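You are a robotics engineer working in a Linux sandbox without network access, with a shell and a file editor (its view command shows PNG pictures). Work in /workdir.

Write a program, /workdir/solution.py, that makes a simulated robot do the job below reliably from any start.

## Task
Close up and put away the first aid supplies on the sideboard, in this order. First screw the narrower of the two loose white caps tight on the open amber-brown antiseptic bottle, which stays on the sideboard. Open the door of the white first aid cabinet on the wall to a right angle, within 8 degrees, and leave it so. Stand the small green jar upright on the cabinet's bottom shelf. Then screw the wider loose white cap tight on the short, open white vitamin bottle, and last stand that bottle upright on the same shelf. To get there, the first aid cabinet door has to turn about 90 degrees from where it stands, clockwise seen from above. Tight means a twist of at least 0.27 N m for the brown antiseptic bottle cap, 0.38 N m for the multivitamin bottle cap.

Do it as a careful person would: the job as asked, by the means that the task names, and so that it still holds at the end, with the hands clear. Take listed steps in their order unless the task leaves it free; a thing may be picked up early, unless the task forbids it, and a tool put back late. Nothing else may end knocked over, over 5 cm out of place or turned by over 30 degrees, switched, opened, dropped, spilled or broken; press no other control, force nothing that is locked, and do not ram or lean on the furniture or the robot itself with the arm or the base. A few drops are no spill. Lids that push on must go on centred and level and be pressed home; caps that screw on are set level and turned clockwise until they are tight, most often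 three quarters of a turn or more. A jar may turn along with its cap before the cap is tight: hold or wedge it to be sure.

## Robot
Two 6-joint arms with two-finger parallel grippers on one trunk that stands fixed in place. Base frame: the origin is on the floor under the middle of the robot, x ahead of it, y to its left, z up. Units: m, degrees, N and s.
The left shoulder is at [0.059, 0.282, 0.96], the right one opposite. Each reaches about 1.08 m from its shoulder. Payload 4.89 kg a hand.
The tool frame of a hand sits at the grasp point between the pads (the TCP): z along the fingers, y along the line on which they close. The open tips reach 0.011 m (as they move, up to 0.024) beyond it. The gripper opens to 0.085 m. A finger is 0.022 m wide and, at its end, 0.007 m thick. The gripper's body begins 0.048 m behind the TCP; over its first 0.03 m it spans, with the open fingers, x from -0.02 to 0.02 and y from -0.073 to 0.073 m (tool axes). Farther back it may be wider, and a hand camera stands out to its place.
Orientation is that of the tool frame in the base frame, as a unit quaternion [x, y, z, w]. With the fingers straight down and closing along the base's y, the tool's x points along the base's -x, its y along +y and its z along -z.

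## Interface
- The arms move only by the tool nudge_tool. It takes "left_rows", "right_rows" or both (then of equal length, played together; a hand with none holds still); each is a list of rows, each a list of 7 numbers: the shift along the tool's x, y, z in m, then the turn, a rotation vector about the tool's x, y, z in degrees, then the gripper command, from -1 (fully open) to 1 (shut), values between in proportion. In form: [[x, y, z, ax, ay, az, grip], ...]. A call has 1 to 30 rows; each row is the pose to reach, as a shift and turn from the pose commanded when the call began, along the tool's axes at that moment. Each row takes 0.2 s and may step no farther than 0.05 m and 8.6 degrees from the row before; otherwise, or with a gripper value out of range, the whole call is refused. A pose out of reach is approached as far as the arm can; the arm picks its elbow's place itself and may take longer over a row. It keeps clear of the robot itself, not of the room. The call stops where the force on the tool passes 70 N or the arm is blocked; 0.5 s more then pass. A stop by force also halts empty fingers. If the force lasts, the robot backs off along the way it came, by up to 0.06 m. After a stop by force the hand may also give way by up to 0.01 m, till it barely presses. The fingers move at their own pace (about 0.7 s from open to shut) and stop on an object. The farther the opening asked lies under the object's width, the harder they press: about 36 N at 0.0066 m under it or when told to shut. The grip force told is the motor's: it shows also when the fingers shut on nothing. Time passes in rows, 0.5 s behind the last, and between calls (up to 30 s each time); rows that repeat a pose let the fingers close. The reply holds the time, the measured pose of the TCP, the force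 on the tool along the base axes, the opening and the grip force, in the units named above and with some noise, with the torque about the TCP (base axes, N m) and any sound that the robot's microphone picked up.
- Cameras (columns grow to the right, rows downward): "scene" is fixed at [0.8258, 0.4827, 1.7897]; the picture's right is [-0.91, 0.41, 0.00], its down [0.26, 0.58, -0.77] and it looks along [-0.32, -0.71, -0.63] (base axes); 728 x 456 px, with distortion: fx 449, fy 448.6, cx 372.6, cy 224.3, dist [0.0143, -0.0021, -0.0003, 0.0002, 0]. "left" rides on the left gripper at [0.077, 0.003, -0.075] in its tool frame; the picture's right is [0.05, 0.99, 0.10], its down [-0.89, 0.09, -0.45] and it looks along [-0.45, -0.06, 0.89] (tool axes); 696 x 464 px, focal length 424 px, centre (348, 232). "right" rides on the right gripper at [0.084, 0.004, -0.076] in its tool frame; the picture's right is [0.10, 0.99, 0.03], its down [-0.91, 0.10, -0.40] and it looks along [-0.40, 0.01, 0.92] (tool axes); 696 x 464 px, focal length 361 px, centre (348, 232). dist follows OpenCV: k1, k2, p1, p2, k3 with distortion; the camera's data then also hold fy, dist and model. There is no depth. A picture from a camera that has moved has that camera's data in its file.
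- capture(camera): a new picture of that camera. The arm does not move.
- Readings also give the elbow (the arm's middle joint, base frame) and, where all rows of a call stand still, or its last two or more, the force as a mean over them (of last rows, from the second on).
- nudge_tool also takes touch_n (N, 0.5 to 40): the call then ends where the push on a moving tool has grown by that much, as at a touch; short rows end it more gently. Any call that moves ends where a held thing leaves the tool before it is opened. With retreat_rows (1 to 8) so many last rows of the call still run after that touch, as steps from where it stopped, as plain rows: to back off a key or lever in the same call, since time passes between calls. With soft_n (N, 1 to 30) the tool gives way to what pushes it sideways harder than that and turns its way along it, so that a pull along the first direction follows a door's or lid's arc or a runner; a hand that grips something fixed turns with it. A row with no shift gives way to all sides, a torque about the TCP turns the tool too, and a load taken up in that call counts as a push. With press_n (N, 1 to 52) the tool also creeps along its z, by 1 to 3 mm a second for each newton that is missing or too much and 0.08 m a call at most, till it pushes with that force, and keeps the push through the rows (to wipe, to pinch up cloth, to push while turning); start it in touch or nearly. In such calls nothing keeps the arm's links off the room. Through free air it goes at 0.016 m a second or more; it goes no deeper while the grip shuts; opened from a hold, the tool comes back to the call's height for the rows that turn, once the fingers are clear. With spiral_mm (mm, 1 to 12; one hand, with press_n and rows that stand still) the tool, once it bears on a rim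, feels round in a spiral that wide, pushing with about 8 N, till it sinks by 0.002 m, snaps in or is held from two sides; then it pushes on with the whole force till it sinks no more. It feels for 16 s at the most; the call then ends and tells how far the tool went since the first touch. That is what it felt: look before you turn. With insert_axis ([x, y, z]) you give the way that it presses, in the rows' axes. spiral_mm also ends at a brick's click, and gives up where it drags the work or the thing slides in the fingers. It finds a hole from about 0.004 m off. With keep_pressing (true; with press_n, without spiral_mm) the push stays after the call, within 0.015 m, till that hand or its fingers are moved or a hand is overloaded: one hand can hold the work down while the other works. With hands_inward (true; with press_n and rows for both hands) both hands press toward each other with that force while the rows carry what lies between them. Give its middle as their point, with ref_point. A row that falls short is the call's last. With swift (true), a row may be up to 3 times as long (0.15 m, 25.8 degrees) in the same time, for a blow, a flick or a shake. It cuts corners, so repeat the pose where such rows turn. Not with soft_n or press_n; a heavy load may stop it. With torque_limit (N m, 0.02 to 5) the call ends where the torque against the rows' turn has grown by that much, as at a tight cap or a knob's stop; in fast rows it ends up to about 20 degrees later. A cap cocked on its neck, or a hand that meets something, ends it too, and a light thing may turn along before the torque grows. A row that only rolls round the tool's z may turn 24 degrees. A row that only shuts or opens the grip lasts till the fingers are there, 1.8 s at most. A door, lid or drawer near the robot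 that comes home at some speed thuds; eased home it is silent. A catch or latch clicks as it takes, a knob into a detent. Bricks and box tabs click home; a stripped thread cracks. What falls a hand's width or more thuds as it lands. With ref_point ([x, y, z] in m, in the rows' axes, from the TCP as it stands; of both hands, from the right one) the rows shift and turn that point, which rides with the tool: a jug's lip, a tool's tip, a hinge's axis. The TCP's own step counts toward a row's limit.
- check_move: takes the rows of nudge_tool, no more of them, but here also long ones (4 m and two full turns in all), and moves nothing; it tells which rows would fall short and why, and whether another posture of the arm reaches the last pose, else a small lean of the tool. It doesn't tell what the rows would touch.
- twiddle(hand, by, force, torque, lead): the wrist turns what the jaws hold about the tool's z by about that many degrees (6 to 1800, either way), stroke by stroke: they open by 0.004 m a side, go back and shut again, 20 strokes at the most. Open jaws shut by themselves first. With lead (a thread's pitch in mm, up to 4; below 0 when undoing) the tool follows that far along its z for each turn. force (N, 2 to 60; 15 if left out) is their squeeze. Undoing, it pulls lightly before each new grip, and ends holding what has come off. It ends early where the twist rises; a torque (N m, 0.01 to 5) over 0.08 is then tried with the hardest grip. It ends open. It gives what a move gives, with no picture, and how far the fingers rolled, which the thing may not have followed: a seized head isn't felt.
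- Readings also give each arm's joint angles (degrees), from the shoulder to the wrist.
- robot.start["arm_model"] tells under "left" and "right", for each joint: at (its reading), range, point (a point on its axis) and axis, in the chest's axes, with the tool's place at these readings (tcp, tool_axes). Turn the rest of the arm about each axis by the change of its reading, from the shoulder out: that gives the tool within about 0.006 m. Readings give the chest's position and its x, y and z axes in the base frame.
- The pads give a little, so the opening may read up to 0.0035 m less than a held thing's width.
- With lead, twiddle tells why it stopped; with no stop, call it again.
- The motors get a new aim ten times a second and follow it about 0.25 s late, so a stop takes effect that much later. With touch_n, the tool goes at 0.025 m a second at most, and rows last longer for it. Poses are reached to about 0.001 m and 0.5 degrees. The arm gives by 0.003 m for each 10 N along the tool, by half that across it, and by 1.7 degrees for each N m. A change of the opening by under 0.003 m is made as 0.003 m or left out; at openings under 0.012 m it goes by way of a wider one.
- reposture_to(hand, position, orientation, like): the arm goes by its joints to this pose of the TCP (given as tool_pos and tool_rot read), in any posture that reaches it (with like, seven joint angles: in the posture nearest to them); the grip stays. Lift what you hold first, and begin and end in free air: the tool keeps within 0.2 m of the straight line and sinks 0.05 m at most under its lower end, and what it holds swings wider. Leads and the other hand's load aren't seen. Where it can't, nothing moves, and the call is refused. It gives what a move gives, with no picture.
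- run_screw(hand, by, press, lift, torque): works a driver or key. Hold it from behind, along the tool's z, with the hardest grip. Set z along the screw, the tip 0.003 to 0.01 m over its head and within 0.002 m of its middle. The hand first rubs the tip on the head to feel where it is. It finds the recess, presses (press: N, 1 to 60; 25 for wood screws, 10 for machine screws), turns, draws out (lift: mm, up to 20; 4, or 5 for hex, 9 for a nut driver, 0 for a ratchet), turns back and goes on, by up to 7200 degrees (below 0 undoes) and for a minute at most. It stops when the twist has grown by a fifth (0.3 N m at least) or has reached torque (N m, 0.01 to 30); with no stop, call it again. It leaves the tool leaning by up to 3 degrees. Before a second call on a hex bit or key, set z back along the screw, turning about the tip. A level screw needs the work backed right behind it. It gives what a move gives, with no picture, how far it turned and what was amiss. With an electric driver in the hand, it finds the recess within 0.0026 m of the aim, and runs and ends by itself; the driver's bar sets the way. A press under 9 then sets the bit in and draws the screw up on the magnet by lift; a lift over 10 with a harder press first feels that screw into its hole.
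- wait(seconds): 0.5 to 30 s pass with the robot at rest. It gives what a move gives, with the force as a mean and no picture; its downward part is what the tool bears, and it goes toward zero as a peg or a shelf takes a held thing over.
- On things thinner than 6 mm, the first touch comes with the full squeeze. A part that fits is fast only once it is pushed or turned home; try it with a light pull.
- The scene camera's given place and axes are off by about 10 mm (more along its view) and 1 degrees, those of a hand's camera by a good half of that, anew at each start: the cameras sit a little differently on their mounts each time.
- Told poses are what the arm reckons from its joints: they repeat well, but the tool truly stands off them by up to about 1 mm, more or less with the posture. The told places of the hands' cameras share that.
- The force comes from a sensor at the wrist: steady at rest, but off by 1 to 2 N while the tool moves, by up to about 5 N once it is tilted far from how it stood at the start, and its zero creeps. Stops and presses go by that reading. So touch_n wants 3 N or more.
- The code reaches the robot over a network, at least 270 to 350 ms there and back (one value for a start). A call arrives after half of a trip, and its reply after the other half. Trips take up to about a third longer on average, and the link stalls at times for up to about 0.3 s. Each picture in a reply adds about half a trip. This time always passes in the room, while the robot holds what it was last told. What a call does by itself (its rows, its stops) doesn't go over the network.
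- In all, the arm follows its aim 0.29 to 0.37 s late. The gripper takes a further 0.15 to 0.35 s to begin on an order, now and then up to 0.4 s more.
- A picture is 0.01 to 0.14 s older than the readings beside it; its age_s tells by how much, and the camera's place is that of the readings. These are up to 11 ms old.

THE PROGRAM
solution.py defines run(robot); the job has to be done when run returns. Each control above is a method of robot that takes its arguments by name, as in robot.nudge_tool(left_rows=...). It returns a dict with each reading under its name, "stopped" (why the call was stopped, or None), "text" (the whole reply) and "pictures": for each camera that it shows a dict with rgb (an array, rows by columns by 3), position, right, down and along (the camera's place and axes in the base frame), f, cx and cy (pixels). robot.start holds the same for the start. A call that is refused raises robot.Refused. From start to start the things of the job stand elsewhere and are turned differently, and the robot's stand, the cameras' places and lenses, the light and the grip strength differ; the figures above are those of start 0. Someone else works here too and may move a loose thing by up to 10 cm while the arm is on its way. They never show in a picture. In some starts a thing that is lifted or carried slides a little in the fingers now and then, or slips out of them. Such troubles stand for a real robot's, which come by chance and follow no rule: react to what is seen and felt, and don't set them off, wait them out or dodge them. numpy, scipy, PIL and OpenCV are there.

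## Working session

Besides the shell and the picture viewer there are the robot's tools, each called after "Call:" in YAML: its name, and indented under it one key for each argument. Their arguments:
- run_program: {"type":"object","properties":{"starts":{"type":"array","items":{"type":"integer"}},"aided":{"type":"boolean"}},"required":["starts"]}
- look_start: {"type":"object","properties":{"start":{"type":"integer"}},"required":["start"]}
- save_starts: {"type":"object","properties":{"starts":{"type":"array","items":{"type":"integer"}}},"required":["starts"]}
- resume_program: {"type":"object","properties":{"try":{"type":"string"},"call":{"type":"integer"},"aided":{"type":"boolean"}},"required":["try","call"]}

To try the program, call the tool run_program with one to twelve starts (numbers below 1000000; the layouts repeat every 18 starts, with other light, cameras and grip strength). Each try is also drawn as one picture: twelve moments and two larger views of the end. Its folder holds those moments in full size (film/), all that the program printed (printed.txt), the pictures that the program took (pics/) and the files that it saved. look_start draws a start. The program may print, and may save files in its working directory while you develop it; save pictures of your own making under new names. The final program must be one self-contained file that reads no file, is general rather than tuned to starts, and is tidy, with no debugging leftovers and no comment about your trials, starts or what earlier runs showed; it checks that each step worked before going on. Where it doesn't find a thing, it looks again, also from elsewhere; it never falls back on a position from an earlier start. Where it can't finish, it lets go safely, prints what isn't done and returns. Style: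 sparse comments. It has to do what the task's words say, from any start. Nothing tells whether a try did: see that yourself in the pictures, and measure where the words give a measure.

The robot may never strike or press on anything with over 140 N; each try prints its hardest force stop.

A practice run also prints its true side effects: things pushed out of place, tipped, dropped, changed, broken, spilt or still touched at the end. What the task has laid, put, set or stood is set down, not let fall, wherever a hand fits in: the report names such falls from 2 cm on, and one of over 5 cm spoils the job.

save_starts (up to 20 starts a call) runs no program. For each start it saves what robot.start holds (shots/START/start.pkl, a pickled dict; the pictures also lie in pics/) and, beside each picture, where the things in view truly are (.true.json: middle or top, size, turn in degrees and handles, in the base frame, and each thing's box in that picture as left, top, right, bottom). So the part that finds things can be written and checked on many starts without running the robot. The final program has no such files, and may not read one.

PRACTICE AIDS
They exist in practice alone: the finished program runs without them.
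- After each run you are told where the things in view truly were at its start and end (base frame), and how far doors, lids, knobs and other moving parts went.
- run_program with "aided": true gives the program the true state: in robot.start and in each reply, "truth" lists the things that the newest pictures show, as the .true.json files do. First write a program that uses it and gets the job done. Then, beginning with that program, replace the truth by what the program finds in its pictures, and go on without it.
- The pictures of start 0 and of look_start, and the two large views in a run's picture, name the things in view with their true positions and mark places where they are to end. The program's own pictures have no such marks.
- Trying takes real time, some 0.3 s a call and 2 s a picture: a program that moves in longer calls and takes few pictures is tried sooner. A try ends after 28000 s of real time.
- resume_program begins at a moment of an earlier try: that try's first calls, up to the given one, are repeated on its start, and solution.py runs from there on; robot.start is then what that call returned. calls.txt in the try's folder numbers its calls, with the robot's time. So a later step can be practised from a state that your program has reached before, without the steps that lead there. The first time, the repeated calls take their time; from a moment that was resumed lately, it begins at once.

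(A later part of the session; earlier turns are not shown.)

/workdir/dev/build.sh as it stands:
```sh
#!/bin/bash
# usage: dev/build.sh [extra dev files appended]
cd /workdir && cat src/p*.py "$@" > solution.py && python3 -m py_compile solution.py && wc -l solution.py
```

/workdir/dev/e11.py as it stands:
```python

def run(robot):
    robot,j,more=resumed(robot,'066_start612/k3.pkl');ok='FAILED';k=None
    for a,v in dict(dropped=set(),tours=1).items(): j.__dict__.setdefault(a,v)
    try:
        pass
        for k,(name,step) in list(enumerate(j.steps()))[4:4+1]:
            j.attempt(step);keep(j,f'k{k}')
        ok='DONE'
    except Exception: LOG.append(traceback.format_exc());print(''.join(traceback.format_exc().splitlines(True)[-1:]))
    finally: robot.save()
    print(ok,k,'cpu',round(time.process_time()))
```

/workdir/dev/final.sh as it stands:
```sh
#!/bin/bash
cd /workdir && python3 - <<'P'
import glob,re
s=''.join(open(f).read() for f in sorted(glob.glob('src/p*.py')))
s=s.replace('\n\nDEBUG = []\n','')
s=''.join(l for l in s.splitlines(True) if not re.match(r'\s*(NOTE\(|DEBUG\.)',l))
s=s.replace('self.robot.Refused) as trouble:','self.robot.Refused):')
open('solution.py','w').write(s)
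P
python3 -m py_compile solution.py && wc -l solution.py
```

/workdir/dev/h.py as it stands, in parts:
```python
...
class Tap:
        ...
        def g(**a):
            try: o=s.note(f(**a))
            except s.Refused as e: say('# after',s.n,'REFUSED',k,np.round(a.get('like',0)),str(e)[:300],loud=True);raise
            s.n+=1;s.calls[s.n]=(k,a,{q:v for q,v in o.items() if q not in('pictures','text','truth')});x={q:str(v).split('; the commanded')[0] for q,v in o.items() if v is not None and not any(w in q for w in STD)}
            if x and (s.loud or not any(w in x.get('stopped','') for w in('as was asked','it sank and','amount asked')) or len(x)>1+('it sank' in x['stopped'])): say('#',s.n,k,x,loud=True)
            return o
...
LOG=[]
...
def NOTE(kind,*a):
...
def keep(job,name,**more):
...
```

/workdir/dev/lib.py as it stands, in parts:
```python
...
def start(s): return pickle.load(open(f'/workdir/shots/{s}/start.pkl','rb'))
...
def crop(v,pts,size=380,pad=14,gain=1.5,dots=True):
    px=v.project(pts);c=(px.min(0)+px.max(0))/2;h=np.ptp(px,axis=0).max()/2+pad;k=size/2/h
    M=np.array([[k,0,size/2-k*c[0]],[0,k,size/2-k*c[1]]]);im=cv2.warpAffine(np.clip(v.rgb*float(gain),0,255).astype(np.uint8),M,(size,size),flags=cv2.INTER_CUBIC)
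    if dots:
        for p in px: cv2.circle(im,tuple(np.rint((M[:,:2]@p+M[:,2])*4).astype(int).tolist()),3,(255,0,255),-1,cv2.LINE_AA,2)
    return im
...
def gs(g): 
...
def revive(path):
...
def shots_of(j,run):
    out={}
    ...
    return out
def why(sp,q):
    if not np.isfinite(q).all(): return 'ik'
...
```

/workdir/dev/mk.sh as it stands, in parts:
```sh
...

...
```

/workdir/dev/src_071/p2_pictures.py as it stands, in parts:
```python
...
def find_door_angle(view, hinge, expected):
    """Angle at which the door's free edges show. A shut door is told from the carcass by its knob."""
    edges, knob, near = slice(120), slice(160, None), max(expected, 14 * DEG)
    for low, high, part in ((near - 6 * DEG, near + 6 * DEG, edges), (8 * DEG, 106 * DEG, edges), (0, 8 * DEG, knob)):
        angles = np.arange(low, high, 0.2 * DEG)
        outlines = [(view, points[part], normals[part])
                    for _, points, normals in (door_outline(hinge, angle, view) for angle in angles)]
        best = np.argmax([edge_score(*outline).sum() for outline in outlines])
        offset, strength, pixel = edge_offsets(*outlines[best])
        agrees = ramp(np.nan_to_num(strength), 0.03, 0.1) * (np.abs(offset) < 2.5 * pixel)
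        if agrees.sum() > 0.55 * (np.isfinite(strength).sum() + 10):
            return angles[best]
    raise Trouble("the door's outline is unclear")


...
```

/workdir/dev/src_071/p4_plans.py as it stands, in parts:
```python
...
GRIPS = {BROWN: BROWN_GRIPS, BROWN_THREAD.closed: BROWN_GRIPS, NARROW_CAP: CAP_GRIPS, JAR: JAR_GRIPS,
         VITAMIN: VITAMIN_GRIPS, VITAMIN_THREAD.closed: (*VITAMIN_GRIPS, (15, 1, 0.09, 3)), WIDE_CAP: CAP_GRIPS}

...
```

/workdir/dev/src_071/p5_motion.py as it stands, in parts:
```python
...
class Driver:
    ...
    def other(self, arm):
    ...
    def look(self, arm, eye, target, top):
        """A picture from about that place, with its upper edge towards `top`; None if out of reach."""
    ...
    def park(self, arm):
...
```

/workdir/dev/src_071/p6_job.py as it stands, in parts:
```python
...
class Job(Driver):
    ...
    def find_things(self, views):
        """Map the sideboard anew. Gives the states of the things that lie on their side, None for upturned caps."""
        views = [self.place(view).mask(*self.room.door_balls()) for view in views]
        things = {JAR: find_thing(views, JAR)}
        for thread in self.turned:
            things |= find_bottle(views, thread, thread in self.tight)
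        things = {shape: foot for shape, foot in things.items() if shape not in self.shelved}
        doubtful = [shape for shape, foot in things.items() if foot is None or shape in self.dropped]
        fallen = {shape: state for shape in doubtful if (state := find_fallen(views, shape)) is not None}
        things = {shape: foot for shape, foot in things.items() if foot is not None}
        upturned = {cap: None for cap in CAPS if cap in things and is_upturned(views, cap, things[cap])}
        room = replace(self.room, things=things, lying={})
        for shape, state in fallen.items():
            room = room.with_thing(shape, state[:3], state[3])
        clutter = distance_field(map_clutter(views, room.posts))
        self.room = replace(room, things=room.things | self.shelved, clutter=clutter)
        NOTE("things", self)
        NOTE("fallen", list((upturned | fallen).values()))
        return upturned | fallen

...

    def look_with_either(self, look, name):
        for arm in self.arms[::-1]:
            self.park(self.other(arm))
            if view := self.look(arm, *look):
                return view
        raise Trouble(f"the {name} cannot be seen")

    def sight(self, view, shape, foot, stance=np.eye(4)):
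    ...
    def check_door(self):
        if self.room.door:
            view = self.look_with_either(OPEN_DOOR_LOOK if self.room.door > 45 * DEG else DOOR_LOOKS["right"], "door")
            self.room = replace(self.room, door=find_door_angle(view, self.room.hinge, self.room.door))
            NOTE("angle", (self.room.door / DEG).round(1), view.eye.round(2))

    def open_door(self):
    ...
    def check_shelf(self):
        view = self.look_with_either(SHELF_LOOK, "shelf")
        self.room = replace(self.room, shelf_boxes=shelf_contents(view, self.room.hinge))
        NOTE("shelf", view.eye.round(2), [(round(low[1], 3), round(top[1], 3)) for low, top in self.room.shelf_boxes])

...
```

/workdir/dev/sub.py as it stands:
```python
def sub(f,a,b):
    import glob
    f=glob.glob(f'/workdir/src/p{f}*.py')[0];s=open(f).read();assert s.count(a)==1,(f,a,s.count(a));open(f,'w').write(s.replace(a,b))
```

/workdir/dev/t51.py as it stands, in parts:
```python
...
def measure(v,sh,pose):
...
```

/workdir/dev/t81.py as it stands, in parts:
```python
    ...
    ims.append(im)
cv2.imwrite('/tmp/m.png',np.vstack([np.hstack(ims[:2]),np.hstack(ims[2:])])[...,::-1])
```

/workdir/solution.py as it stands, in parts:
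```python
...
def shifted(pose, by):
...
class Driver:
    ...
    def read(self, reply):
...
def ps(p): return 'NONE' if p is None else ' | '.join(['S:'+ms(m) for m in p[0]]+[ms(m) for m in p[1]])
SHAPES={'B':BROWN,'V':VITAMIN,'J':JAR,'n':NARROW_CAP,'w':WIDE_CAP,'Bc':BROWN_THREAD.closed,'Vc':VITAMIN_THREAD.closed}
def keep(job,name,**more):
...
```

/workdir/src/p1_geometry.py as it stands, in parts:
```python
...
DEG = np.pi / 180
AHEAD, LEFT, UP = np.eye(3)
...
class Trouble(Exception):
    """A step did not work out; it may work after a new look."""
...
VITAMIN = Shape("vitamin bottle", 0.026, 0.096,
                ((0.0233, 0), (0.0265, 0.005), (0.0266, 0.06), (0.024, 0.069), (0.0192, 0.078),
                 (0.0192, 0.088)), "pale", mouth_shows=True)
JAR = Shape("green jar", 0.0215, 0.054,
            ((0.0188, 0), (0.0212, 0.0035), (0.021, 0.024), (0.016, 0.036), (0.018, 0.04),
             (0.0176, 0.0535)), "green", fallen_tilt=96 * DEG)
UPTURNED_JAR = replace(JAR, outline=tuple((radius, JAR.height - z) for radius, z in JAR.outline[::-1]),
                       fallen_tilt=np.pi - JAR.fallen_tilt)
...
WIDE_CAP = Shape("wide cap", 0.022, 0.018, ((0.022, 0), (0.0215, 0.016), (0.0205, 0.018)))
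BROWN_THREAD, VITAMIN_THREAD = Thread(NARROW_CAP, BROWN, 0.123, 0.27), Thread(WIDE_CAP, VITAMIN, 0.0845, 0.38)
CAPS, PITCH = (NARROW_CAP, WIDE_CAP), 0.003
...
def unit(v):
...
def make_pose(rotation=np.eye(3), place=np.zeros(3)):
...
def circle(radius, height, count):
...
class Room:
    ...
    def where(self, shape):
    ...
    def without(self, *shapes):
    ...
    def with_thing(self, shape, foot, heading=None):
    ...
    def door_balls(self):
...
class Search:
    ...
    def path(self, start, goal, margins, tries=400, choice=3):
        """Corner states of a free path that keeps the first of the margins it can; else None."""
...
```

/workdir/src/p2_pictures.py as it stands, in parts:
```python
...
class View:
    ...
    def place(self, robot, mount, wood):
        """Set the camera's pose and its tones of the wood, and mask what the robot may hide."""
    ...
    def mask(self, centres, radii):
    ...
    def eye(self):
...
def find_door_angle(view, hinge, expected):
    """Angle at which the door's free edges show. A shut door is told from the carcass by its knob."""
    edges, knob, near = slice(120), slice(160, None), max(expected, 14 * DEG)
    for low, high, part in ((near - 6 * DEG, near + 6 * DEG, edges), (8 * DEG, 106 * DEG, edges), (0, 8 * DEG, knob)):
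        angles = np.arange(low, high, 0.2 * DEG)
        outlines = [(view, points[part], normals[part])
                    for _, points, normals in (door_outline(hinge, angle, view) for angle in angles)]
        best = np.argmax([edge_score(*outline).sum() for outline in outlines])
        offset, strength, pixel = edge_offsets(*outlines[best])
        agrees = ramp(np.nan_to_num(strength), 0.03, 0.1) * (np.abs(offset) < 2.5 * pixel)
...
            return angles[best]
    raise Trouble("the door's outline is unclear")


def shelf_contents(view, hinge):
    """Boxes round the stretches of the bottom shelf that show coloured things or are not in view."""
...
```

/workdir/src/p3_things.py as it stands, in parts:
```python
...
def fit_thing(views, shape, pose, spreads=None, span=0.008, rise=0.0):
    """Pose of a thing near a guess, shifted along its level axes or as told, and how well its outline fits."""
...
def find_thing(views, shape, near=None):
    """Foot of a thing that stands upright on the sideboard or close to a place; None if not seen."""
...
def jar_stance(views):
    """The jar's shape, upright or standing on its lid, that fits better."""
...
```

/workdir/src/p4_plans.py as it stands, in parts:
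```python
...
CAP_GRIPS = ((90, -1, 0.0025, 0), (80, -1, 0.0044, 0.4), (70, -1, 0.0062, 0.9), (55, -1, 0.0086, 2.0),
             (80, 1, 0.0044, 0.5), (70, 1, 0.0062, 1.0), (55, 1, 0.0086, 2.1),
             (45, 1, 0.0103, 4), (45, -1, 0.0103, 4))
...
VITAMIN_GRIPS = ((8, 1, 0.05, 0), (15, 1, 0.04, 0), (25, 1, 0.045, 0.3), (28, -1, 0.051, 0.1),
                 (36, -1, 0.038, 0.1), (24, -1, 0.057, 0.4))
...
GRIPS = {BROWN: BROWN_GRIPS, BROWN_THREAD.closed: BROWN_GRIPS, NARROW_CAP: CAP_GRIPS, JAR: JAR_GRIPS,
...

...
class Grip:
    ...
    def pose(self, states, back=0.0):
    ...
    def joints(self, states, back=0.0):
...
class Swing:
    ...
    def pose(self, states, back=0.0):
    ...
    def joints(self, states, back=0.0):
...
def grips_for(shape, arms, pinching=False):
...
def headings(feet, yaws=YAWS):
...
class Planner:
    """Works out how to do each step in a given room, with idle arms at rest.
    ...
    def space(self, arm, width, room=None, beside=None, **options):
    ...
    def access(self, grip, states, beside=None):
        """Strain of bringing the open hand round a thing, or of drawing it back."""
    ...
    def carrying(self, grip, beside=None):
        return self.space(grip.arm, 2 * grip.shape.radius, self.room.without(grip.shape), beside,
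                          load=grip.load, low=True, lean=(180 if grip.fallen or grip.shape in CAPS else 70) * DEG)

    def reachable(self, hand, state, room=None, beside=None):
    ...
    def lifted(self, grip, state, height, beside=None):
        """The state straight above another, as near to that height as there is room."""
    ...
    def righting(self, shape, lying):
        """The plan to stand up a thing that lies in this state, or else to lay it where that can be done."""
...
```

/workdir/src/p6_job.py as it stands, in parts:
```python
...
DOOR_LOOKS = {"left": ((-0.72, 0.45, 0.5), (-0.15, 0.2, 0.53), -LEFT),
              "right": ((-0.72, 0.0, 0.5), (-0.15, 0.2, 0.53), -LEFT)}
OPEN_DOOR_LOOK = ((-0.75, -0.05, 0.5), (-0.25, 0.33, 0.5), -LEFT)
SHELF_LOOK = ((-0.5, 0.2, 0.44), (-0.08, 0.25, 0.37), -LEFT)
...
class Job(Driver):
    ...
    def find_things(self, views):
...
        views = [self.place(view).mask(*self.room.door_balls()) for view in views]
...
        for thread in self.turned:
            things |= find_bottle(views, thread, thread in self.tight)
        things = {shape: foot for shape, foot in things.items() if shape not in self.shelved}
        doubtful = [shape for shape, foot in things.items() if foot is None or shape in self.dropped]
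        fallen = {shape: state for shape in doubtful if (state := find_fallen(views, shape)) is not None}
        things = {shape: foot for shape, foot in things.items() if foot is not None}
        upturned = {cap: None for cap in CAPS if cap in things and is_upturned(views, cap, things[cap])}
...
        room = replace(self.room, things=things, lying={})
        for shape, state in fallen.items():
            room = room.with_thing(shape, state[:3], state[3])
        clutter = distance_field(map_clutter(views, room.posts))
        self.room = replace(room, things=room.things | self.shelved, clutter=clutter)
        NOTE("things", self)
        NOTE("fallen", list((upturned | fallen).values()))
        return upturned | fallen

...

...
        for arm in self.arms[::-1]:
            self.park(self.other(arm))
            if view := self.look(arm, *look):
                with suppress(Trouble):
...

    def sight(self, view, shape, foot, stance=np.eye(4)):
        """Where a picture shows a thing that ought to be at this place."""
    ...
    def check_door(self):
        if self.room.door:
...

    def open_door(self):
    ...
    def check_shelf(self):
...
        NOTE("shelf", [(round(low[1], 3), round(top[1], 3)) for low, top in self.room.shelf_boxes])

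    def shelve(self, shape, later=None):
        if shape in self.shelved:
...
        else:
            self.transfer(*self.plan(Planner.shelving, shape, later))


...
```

```bash
cd /workdir/dev && grep -c "UPTURNED_JAR" ../src/*.py; cat > e_b.py <<'EOF'
from sub import sub
sub(2,'''        if agrees.sum() > 0.55 * (np.isfinite(strength).sum() + 10):''','''        if agrees.sum() > max(0.55 * (np.isfinite(strength).sum() + 10), 30):''')
sub(4,'''         VITAMIN: VITAMIN_GRIPS, VITAMIN_THREAD.closed: (*VITAMIN_GRIPS, (15, 1, 0.09, 3)), WIDE_CAP: CAP_GRIPS}''',
'''         VITAMIN: VITAMIN_GRIPS, VITAMIN_THREAD.closed: (*VITAMIN_GRIPS, (15, 1, 0.09, 3)), WIDE_CAP: CAP_GRIPS,
         UPTURNED_JAR: tuple(itertools.product((25, 37, 48, 60), (1, -1), [0.034], [0]))}''')
sub(6,'''        """Map the sideboard anew. Gives the states of the things that lie on their side, None for upturned caps."""
        views = [self.place(view).mask(*self.room.door_balls()) for view in views]
        things = {JAR: find_thing(views, JAR)}
''','''        """Map the sideboard anew. Gives the states of the things that lie on their side, None for upturned ones."""
        views = [self.place(view).mask(*self.room.door_balls()) for view in views]
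        jar = jar_stance(views)
        things = {JAR: find_thing(views, jar)}
''')
sub(6,'''        room = replace(self.room, things=things, lying={})
''','''        if jar is UPTURNED_JAR and JAR in things and JAR not in fallen:
            things[jar], upturned[jar] = things.pop(JAR), None
            self.dropped.add(JAR)
        room = replace(self.room, things=things, lying={})
''')
sub(6,'''    def look_with_either(self, look, name):
        for arm in self.arms[::-1]:
            self.park(self.other(arm))
            if view := self.look(arm, *look):
                return view
        raise Trouble(f"the {name} cannot be seen")
''','''    def examine(self, name, look, measure, *details):
        """A measurement from the picture of one hand or, where that tells nothing, of the other."""
        for arm in self.arms[::-1]:
            self.park(self.other(arm))
            if view := self.look(arm, *look):
                with suppress(Trouble):
                    return measure(view, *details)
                NOTE("unclear", name, arm.name, view.eye.round(2))
        raise Trouble(f"the {name} cannot be made out")
''')
sub(6,'''            view = self.look_with_either(OPEN_DOOR_LOOK if self.room.door > 45 * DEG else DOOR_LOOKS["right"], "door")
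            self.room = replace(self.room, door=find_door_angle(view, self.room.hinge, self.room.door))
            NOTE("angle", (self.room.door / DEG).round(1), view.eye.round(2))
''','''            look = OPEN_DOOR_LOOK if self.room.door > 45 * DEG else DOOR_LOOKS["right"]
            angle = self.examine("door", look, find_door_angle, self.room.hinge, self.room.door)
            self.room = replace(self.room, door=angle)
            NOTE("angle", (self.room.door / DEG).round(1))
''')
sub(6,'''        view = self.look_with_either(SHELF_LOOK, "shelf")
        self.room = replace(self.room, shelf_boxes=shelf_contents(view, self.room.hinge))
        NOTE("shelf", view.eye.round(2), [''','''        self.room = replace(self.room, shelf_boxes=self.examine("shelf", SHELF_LOOK, shelf_contents, self.room.hinge))
        NOTE("shelf", [''')
sub(6,'''            view = self.look_with_either(SHELF_LOOK, "shelf")
            self.shelved[shape] = self.sight(view, shape, self.shelved.pop(shape))
''','''            self.shelved[shape] = self.examine(shape.name, SHELF_LOOK, self.sight, shape, self.shelved.pop(shape))
''')
EOF
python3 e_b.py; sed -i "s/^SHAPES={'B':BROWN,/SHAPES={'U':UPTURNED_JAR,'B':BROWN,/" h.py; cat > t85.py <<'EOF'
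from lib import *
run='071_start732';j=revive(run+'/t101.pkl');S=shots_of(j,run)
V=[v for n,v in S.items() if 108<n<=128]
t=time.time();f=j.find_things(V);print({s.name+str(s is UPTURNED_JAR):x for s,x in f.items()},LOG,time.time()-t)
for a in j.arms: a.joints=a.rest
for _ in range(3):
    t=time.time();p=Planner(j.arms,j.room).righting(*list(f.items())[0]);print(ps2(p) if p else None,round(time.time()-t))
    if p:
        m=p[1][0];g=m.goal+(0,0,0,np.pi);room=j.room.without(UPTURNED_JAR).with_thing(JAR,g[:3],g[3]);q=Planner(j.arms,room).righting(JAR,g);print('  then',q and ps2(q),q and q[1][0].arrival.fallen)
EOF
python3 t85.py
```

```text
../src/p1_geometry.py:1
../src/p2_pictures.py:0
../src/p3_things.py:1
../src/p4_plans.py:0
../src/p5_motion.py:0
../src/p6_job.py:0
{'green jarTrue': None} ["things [('anti', [-170, 437, 0]), ('vita', [-377, 401, 0]), ('wide', [-309, 161, 0]), ('gree', [-344, 366, 0])]", 'fallen [None]'] 22.545162200927734
None 19
None 19
None 20
```

```bash
cd /workdir/dev && grep -n "def joint_path" -B62 -A28 ../src/p1_geometry.py | cut -c1-140; cat > t86.py <<'EOF'
from lib import *
run='071_start732';j=revive(run+'/t101.pkl');S=shots_of(j,run)
V=[v for n,v in S.items() if 108<n<=128]
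f=j.find_things(V)
class R: n=0;last={'clock':0}
j.robot=R;os.makedirs('/workdir/runs/x732',exist_ok=True);keep(j,'/workdir/runs/x732/u')
P=Planner(j.arms,j.room);sh=UPTURNED_JAR;st=headings(j.room.where(sh))
for g in grips_for(sh,j.arms):
    a=P.access(g,st)
    if np.isfinite(a).any():
        s=st[a.argmin()];l=P.lifted(g,s,.08);print(gs(g),np.isfinite(a).sum(),a.min().round(2),round(s[3]/DEG),l[2].round(3),why(P.carrying(g),g.joints(l)))
old=Planner.reposturing
def rp(self,grip,start,goal,ending,arrival):
    l=self.lifted(grip,start,ending[0][2]);sp=replace(self.carrying(grip),low=False)
    print('try',gs(grip),arrival.posture,start.round(2),goal.round(2),why(sp,grip.joints(l)),why(sp,arrival.joints(ending[0])),sp.lean/DEG)
Planner.reposturing=rp
P.righting(sh,None)
EOF
python3 t86.py | cut -c1-160
```

```text
468-    def grow(self, start, goal, tries):
469-        trees = [([start], [None]), ([goal], [None])]
470-        for turn in range(tries):
471-            target, tips = RANDOM.uniform(self.low, self.high), []
472-            for states, parents in (trees[turn % 2], trees[1 - turn % 2]):
473-                near = np.argmin(np.linalg.norm((np.array(states) - target) * self.scale, axis=1))
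474-                if not tips:
475-                    moved = RANDOM.random(len(start)) < RANDOM.choice([0.5, 1])
476-                    target = states[near] + (target - states[near]) * moved * RANDOM.uniform(0.2, 0.8)
477-                target, arrived = self.advance(states[near], target)
478-                if self.length([states[near], target]) < 0.005 and not (arrived and tips):
479-                    break
480-                states.append(target)
481-                parents.append(near)
482-                tips.append(arrived)
483-            if tips[1:] == [True]:
484-                return branch(*trees[0])[::-1] + branch(*trees[1])[1:]
485-        return None
486-
487-    def shorten(self, path):
488-        for _ in range(60):
489-            if len(path) < 3:
490-                break
491-            i, j = sorted(RANDOM.choice(len(path) - 1, 2, replace=False))
492-            a = path[i] + (path[i + 1] - path[i]) * RANDOM.random()
493-            b = path[j] + (path[j + 1] - path[j]) * RANDOM.random()
494-            if (self.length([a, b]) < 0.95 * self.length([a, *path[i + 1:j + 1], b])
495-                    and (np.abs(posture_measures(self.to_joints(a))) > 1).all() and self.advance(a, b)[1]):
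496-                path = path[:i + 1] + [a, b] + path[j + 1:]
497-        short, i = [path[0]], 0
498-        while i < len(path) - 1:
499-            i = next((j for j in range(len(path) - 1, i + 1, -1) if self.advance(path[i], path[j])[1]), i + 1)
500-            short.append(path[i])
501-        return short
502-
503-    def path(self, start, goal, margins, tries=400, choice=3):
504-        """Corner states of a free path that keeps the first of the margins it can; else None."""
505-        ends = self.to_joints(np.array([start, goal]))
506-        gaps, measures = self.space.clearance(ends), posture_measures(ends)
507-        if gaps[0] < -0.02 or gaps[1] < -0.002:
508-            return None
509-        self.ends = list(zip((start, goal), gaps))
510-        self.crossings = measures[0] * np.sign(measures[1]) < 1
511-        for self.margin in margins:
512-            if self.advance(start, goal)[1]:
513-                return [start, goal]
514-            found = []
515-            while len(found) < choice and (path := self.grow(start, goal, tries)):
516-                found.append(self.shorten(path))
517-            if found:
518-                return min(found, key=self.length)
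519-        return None
520-
521-
522-def branch(states, parents):
523-    path, k = [], len(states) - 1
524-    while k is not None:
525-        path.append(states[k])
526-        k = parents[k]
527-    return path
528-
529-
530:def joint_path(space, start, goal, quick=False):
531-    search = Search(space, JOINT_LOW + JOINT_RESERVE, JOINT_HIGH - JOINT_RESERVE,
532-                    (0.7, 0.7, 0.5, 0.28, 0.26, 0.1))
533-    if quick:
534-        return search.path(start, goal, (0.014,), 300, 1)
535-    return search.path(start, goal, (0.035, 0.027, 0.02, 0.012, 0.01))
r(1, 1) p25+ 3 0.08 130 0.08 loose/b71:-1
r(1, 1) p37+ 4 0.1 130 0.08 loose/b71:-1
r(1, 1) p37- 4 0.1 130 0.08 loose/b71:-1
r(1, 1) p48+ 4 0.1 130 0.08 loose/b71:-1
r(1, 1) p48- 4 0.1 130 0.08 loose/b71:-1
r(1, 1) p60+ 6 0.08 130 0.08 loose/b71:-1
r(1, 1) p60- 6 0.08 130 0.08 loose/b71:-1
r(-1, 1) p25+ 1 0.93 120 0.08 loose/b71:-1
try r(1, 1) p48+ (1, 1) [-0.34  0.37  0.    2.27] [-0.33  0.25  0.    2.79] loose/b71:-1 door/b34:60 70.0
try r(1, 1) p48- (1, 1) [-0.34  0.37  0.    2.27] [-0.33  0.25  0.    2.79] loose/b71:-1 door/b34:60 70.0
try r(1, 1) p37+ (1, 1) [-0.34  0.37  0.    2.27] [-0.33  0.28  0.   -3.14] loose/b71:-1 loose/b57:50 70.0
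try r(1, 1) p37- (1, 1) [-0.34  0.37  0.    2.27] [-0.33  0.28  0.   -3.14] loose/b71:-1 loose/b43:50 70.0
try r(1, 1) p60+ (1, 1) [-0.34  0.37  0.    2.27] [-0.33  0.25  0.    2.79] loose/b71:-1 loose/b59:51 70.0
try r(1, 1) p60- (1, 1) [-0.34  0.37  0.    2.27] [-0.33  0.25  0.    2.79] loose/b71:-1 loose/b45:51 70.0
try r(1, 1) p25+ (1, 1) [-0.34  0.37  0.    2.27] [-0.33  0.28  0.    2.97] loose/b71:-1 loose/b57:52 70.0
try r(1, 1) p48+ (-1, 1) [-0.34  0.37  0.    2.27] [-0.28  0.25  0.   -2.27] loose/b71:-1 trunk/b0:72 70.0
try r(1, 1) p48- (-1, 1) [-0.34  0.37  0.    2.27] [-0.28  0.25  0.   -2.27] loose/b71:-1 trunk/b0:72 70.0
try r(1, 1) p37+ (-1, 1) [-0.34  0.37  0.    2.27] [-0.33  0.25  0.   -2.44] loose/b71:-1 trunk/b0:72 70.0
try r(1, 1) p37- (-1, 1) [-0.34  0.37  0.    2.27] [-0.33  0.25  0.   -2.44] loose/b71:-1 trunk/b0:72 70.0
try r(1, 1) p60- (-1, 1) [-0.34  0.37  0.    2.27] [-0.28  0.25  0.   -2.27] loose/b71:-1 trunk/b0:72 70.0
```

```bash
cd /workdir/dev && cat > e_c.py <<'EOF'
from sub import sub
sub(4,'''        return self.space(grip.arm, 2 * grip.shape.radius, self.room.without(grip.shape), beside,
                          load=grip.load, low=True, lean=(180 if grip.fallen or grip.shape in CAPS else 70) * DEG)
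''','''        lean = 180 if grip.fallen or grip.shape in (*CAPS, UPTURNED_JAR) else 70
        return self.space(grip.arm, 2 * grip.shape.radius, self.room.without(grip.shape), beside,
                          load=grip.load, low=True, lean=lean * DEG)
''')
EOF
python3 e_c.py; python3 t85.py; ./mk.sh 071_start732/t101.pkl 6 9 'j.recover()'
```

```text
{'green jarTrue': None} ["things [('anti', [-170, 437, 0]), ('vita', [-377, 401, 0]), ('wide', [-309, 161, 0]), ('gree', [-344, 366, 0])]", 'fallen [None]'] 22.59731125831604
r(1, 1) p48+ y130>160 [-0.33  0.25] d0.12 n3 z0.08 20
  then r(1, 1) p21+ y340>-10 [-0.31  0.25] d0.03 n3 z0.08 False
r(1, 1) p48+ y130>160 [-0.33  0.25] d0.12 n3 z0.08 21
  then r(1, 1) p21+ y340>-10 [-0.31  0.25] d0.03 n3 z0.08 False
r(1, 1) p48+ y130>160 [-0.33  0.25] d0.12 n3 z0.08 20
  then r(1, 1) p21+ y340>-10 [-0.31  0.25] d0.03 n3 z0.08 False
2296 solution.py
```

Call:
resume_program:
  try: "071_start732"
  call: 101

```text
start 732: the program ran to its end; ended at 1072 s after 177 calls; force stops 0; side effects: none; picture: runs/072_start732/film.png
truly, at the start (base frame, m): brown antiseptic bottle middle [0.825, 0.081, 0.865], turned 75.0 degrees; first aid cabinet door middle [0.833, -0.114, 1.349], turned to 0.0 degrees (shut 0.0, open 105.0); green balm jar middle [0.699, 0.028, 0.824], turned 79.0 degrees; multivitamin bottle middle [0.618, 0.061, 0.847], turned 21.0 degrees
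truly, at the end (base frame, m): brown antiseptic bottle middle [0.825, 0.077, 0.865], turned 78.0 degrees; first aid cabinet door middle [0.666, 0.08, 1.349], turned to 90.6 degrees (shut 0.0, open 105.0); green balm jar middle [0.872, -0.204, 1.156], turned 4.0 degrees; bottom first aid cabinet shelf top [0.905, -0.122, 1.131], turned -97.0 degrees; multivitamin bottle middle [0.884, -0.116, 1.179], turned 37.0 degrees
truly, parts that move: first aid cabinet door turns from 0 (shut) to 105 (open) degrees: 0 at the start, 0 to 90.6 on the way, 90.6 at the end; kitchen scale tare button slides from 0 (shut) to 2 (open) mm: -0 at the start, -0 to -0 on the way, -0 at the end; surface cleaner bottle trigger turns from 0 (shut) to 20 (open) degrees: -0 at the start, -0 to -0 on the way, -0 at the end; right sideboard door turns from 0 (shut) to 108 (open) degrees: 0 at the start, 0 to 0 on the way, 0 at the end; top sideboard drawer slides from 0 (shut) to 308 (open) mm: 0 at the start, 0 to 0 on the way, 0 at the end
DONE 9 cpu 172
```

```bash
cd /workdir && cut -c1-170 runs/072_start732/log.txt | head -40; cd dev; cat > t87.py <<'EOF'
from lib import *
run=sys.argv[1];j=revive(run+'/k9.pkl');S=shots_of(j,run);ims=[]
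for n,v in S.items():
    if v.p.get('shape')==JAR.name:
        f=v.p['foot'];pts=np.vstack([circle(.035,z,12)+f for z in (0,.055)])
        im=crop(v,pts,size=250,gain=2.,dots=False)
        if v.pose[2,1]>0: im=np.ascontiguousarray(im[::-1,::-1])
        cv2.putText(im,str(n),(4,16),0,.6,(255,255,0),1);ims.append(im)
while len(ims)%6: ims.append(ims[0]*0)
cv2.imwrite('/tmp/m.png',np.vstack([np.hstack(ims[i:i+6]) for i in range(0,len(ims),6)])[...,::-1])
EOF
python3 t87.py 072_start732
```

```text
angle 91.1
things [('anti', [-170, 438, 0]), ('vita', [-378, 401, 0]), ('wide', [-309, 161, 0]), ('gree', [-345, 366, 0])]
fallen [None]
plan r(1, 1) p48+ lean83 y130>160 [-0.33 0.25] d0.12
sight #28 green jar agr 0.76 wood 0.00 off [ 1.1 -1.2 0. ] err [nan nan nan] None
held # 30 0.0426
held # 33 0.0426
lower [ 0.1 0.5 -0.2]
sight #37 green jar agr 0.80 wood 0.00 off [24.6 -4.6 18. ] err [nan nan nan] None
angle 91.3
things [('anti', [-170, 437, 0]), ('vita', [-377, 401, 0]), ('wide', [-309, 161, 0]), ('gree', [-335, 255, 0])]
fallen [array([-0.335, 0.255, 0. , -0.384])]
plan r(1, 1) p21+ lean96 y-22>-10 [-0.31 0.25] d0.03
sight #62 green jar agr 0.84 wood 0.00 off [-22.2 8.7 24. ] err [nan nan nan] None
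held # 64 0.0422
held # 68 0.0422
lower [ 0.5 0.4 -0.1]
sight #72 green jar agr 0.80 wood 0.01 off [ 0.5 -0.1 0. ] err [nan nan nan] None
angle 91.1
things [('gree', [-305, 250, 0]), ('anti', [-170, 437, 0]), ('vita', [-377, 401, 0]), ('wide', [-309, 161, 0])]
fallen []
plan r(-1, 1) p21+ y-10>0 [-0.09 0.16] d0.23
sight #102 green jar agr 0.82 wood 0.00 off [-3.1 0.4 0. ] err [nan nan nan] None
held # 104 0.0422
held # 106 0.0422
lower [ 0.4 0.7 -2.1]
sight #113 green jar agr 0.78 wood 0.00 off [-2. 0.6 0. ] err [nan nan nan] None
kept k6 call 113 t 844
plan l(-1, 1) p8+ y-40>-40 [-0.33 0.31] d0.10 | r(1, 1) p90- y-180>-180 [-0.33 0.31] d0.15 | r(1, 1) p90- y20>-100 [-0.33 0.31] d0.00
sight #120 vitamin bottle agr 0.87 wood 0.00 off [-1.9 2. 0. ] err [nan nan nan] None
held # 122 0.049
held # 124 0.0479
lower [ 0.6 -0. -0.8]
sight #129 wide cap agr 0.79 wood 0.00 off [-0.9 -0.2 0. ] err [nan nan nan] None
held # 131 0.0437
held # 133 0.0433
sight #134 vitamin bottle agr 0.62 wood 0.83 off [ 0.8 -1.6 0. ] err [nan nan nan] None
sight #134 wide cap agr 0.65 wood 0.83 off [-1.5 -0. -1.7] err [nan nan nan] None
touch [ 1.8 -0.8 1.1]
sight #141 wide cap agr 0.60 wood 0.01 off [ 0.4 -0.1 0. ] err [nan nan nan] None
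```

View /tmp/m.png

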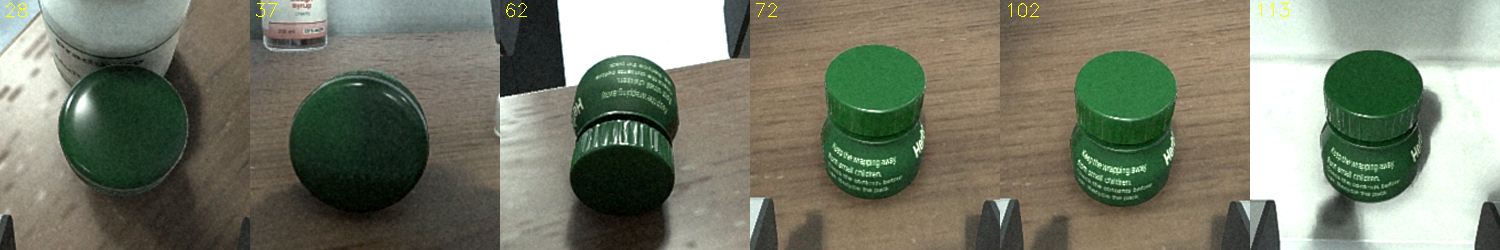

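```bash
cd /workdir/dev && cat > t88.py <<'EOF'
from lib import *
runs=sorted(os.path.basename(os.path.dirname(f)) for f in glob.glob('/workdir/runs/0[3-9]*/k9.pkl') if os.path.exists(os.path.dirname(f)+'/k0.pkl'))
R=[]
for run in runs:
    j=revive(run+'/k9.pkl');S=shots_of(j,run)
    for n,v in S.items():
        if v.p.get('shape')==JAR.name:
            f=v.p['foot'];ray=unit(f+.027*UP-v.eye);o=dict(rise=.0032*(abs(ray[2])<.3))
            a,b=(fit_thing([v],s,make_pose(place=f),**o)[1] for s in (JAR,UPTURNED_JAR));R.append((round(float(a-b),2),round(float(a),2),run,n,round(float(f[2]),2)))
print(len(R));print(*sorted(R)[:7],sep='\n')
EOF
python3 t88.py
```

```text
130
(-0.17, 0.46, '071_start732', 130, 0.0)
(-0.11, 0.51, '071_start732', 142, 0.33)
(0.07, 0.56, '044_start420', 232, 0.0)
(0.1, 0.48, '044_start415', 83, 0.0)
(0.11, 0.52, '030_start330', 105, 0.0)
(0.11, 0.64, '030_start334', 139, 0.0)
(0.11, 0.64, '043_start406', 114, 0.0)
```

```bash
cd /workdir/dev && cat > e_d.py <<'EOF'
from sub import sub
sub(6,'''        pose, agreement = fit_thing([view], shape, shifted(stance, foot), rise=0.0032 * (abs(ray[2]) < 0.3))
''','''        guess, rise = shifted(stance, foot), 0.0032 * (abs(ray[2]) < 0.3)
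        pose, agreement = fit_thing([view], shape, guess, rise=rise)
''')
sub(6,'''        _, rival = fit_thing([view], shape, shifted(stance, foot), span=0.024)
''','''        _, rival = fit_thing([view], shape, guess, span=0.024)
        if shape is JAR and fit_thing([view], UPTURNED_JAR, guess, rise=rise)[1] > agreement + 0.08:
            raise Trouble(f"the {shape.name} is the wrong way up")
''')
EOF
python3 e_d.py; ./final.sh; cd ..; awk 'length>120' solution.py | wc -l; grep -n -E "NOTE|DEBUG|pickle|open\(|print" solution.py; grep -n "#" solution.py | cut -c1-140; python3 - <<'EOF'
import ast,re,collections
s=open('/workdir/solution.py').read();t=ast.parse(s)
names=set()
for n in ast.walk(t):
    if isinstance(n,(ast.FunctionDef,ast.ClassDef)): names.add(n.name)
    if isinstance(n,ast.Name) and isinstance(n.ctx,ast.Store): names.add(n.id)
    if isinstance(n,ast.alias): names.add((n.asname or n.name))
c=collections.Counter(re.findall(r'\w+',s));print([n for n in names if c[n]<2])
EOF
sed -n 1,46p solution.py; cp solution.py dev/final_v3.py; rm -rf dev/src_v3; cp -r src dev/src_v3; md5sum solution.py
```

```text
2176 solution.py
0
2174:        print("Both bottles are capped, the cabinet stands open and the supplies are on its bottom shelf.")
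2176:        print(f"Stopped: {trouble}. Not done: {', '.join(name for name, _ in steps)}.")
25:# Cabinet sizes; places are counted from the lower end of the hinge.
36:GUARD = 0.026  # the controller keeps this far from the other arm's links
106:# ---------------------------------------------------------------- geometry
160:# ---------------------------------------------------------------- arm model
186:# Balls over the links: (share of the upper arm, of the forearm, inward, along the wrist, radius).
197:LOAD_RING = 8  # a held thing is covered by rings of so many balls
213:        self.anchored = False  # the hand is on something fixed, which bends the arm off its aim
289:# ---------------------------------------------------------------- room model
309:    lying: dict = field(default_factory=dict)  # headings of the things that lie on their side
436:# ---------------------------------------------------------------- path search
460:        # A singularity is crossed only where the goal asks for it, and briskly.
538:# ---------------------------------------------------------------- pictures
723:# ---------------------------------------------------------------- sideboard and cabinet
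850:# ---------------------------------------------------------------- things on the sideboard
984:    dimmed = replace(shape, colour="pale") if shape in CAPS else shape  # a lying cap shows its dark inside
1034:# ---------------------------------------------------------------- planning
1040:# Ways to take each thing: (pitch of the hand in degrees, camera above or below, height, cost).
1510:# ---------------------------------------------------------------- robot control
1757:# ---------------------------------------------------------------- the job
1759:# Where each camera looks from, at what, and where the top of its picture points.
1781:        self.trail = []  # earlier places of the antiseptic bottle, each with the turn that restores it
1805:    # Looking
1899:        # A level view tells distance poorly, so small shifts along it are not believed.
1903:    # Handling
2015:    # Capping
2090:            # The sideways pull at the end of a stroke points towards the true axis.
2117:    # The cabinet
[]
"""Cap two bottles, open the wall cabinet and stand the supplies on its bottom shelf.

All work is done in a room frame found from the pictures: origin at the back right corner of the
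sideboard's top, x into the wall, y to the left, z up. Units are metres and radians. A pose is a
4 x 4 matrix, and most helpers take whole batches of poses or points.
"""
import itertools
from contextlib import contextmanager, suppress
from dataclasses import dataclass, field, replace
from functools import cached_property, lru_cache

import cv2
import numpy as np
from scipy import ndimage
from scipy.optimize import least_squares
from scipy.spatial.distance import cdist
from scipy.spatial.transform import Rotation

DEG = np.pi / 180
AHEAD, LEFT, UP = np.eye(3)
RANDOM = np.random.default_rng(0)

TABLE_DEPTH, TABLE_LENGTH, USUAL_TABLE_HEIGHT = 0.418, 1.4, 0.8

# Cabinet sizes; places are counted from the lower end of the hinge.
DOOR_WIDTH, DOOR_HEIGHT, DOOR_THICKNESS, CABINET_DEPTH = 0.358, 0.456, 0.016, 0.147
KNOB, KNOB_RADIUS = np.array([-0.0255, -0.3128, 0.1825]), 0.016
LETTERING = np.array([0.0, -0.159, 0.329])
PANEL, SHELF_TOP, SHELF_ROOM = 0.012, 0.010, 0.138

UPPER_ARM, FOREARM, WRIST_SIDE, WRIST_LINK, TOOL_LENGTH = 0.425, 0.392, 0.134, 0.1, 0.242
JOINT_LOW = np.array([-170, -95, 2, -66, -170, -175]) * DEG
JOINT_HIGH = np.array([170, 112, 164, 273, 170, 175]) * DEG
JOINT_RESERVE = np.array([1.5, 2, 12, 2, 26, 6]) * DEG
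OPEN, NARROW = 0.085, 0.014
GUARD = 0.026  # the controller keeps this far from the other arm's links


class Trouble(Exception):
    """A step did not work out; it may work after a new look."""


class NoWay(Trouble):
    """No free way was found; the arm stands clear."""


2c1693b8fd3b92bd15af70fecb91c8a1  solution.py
```

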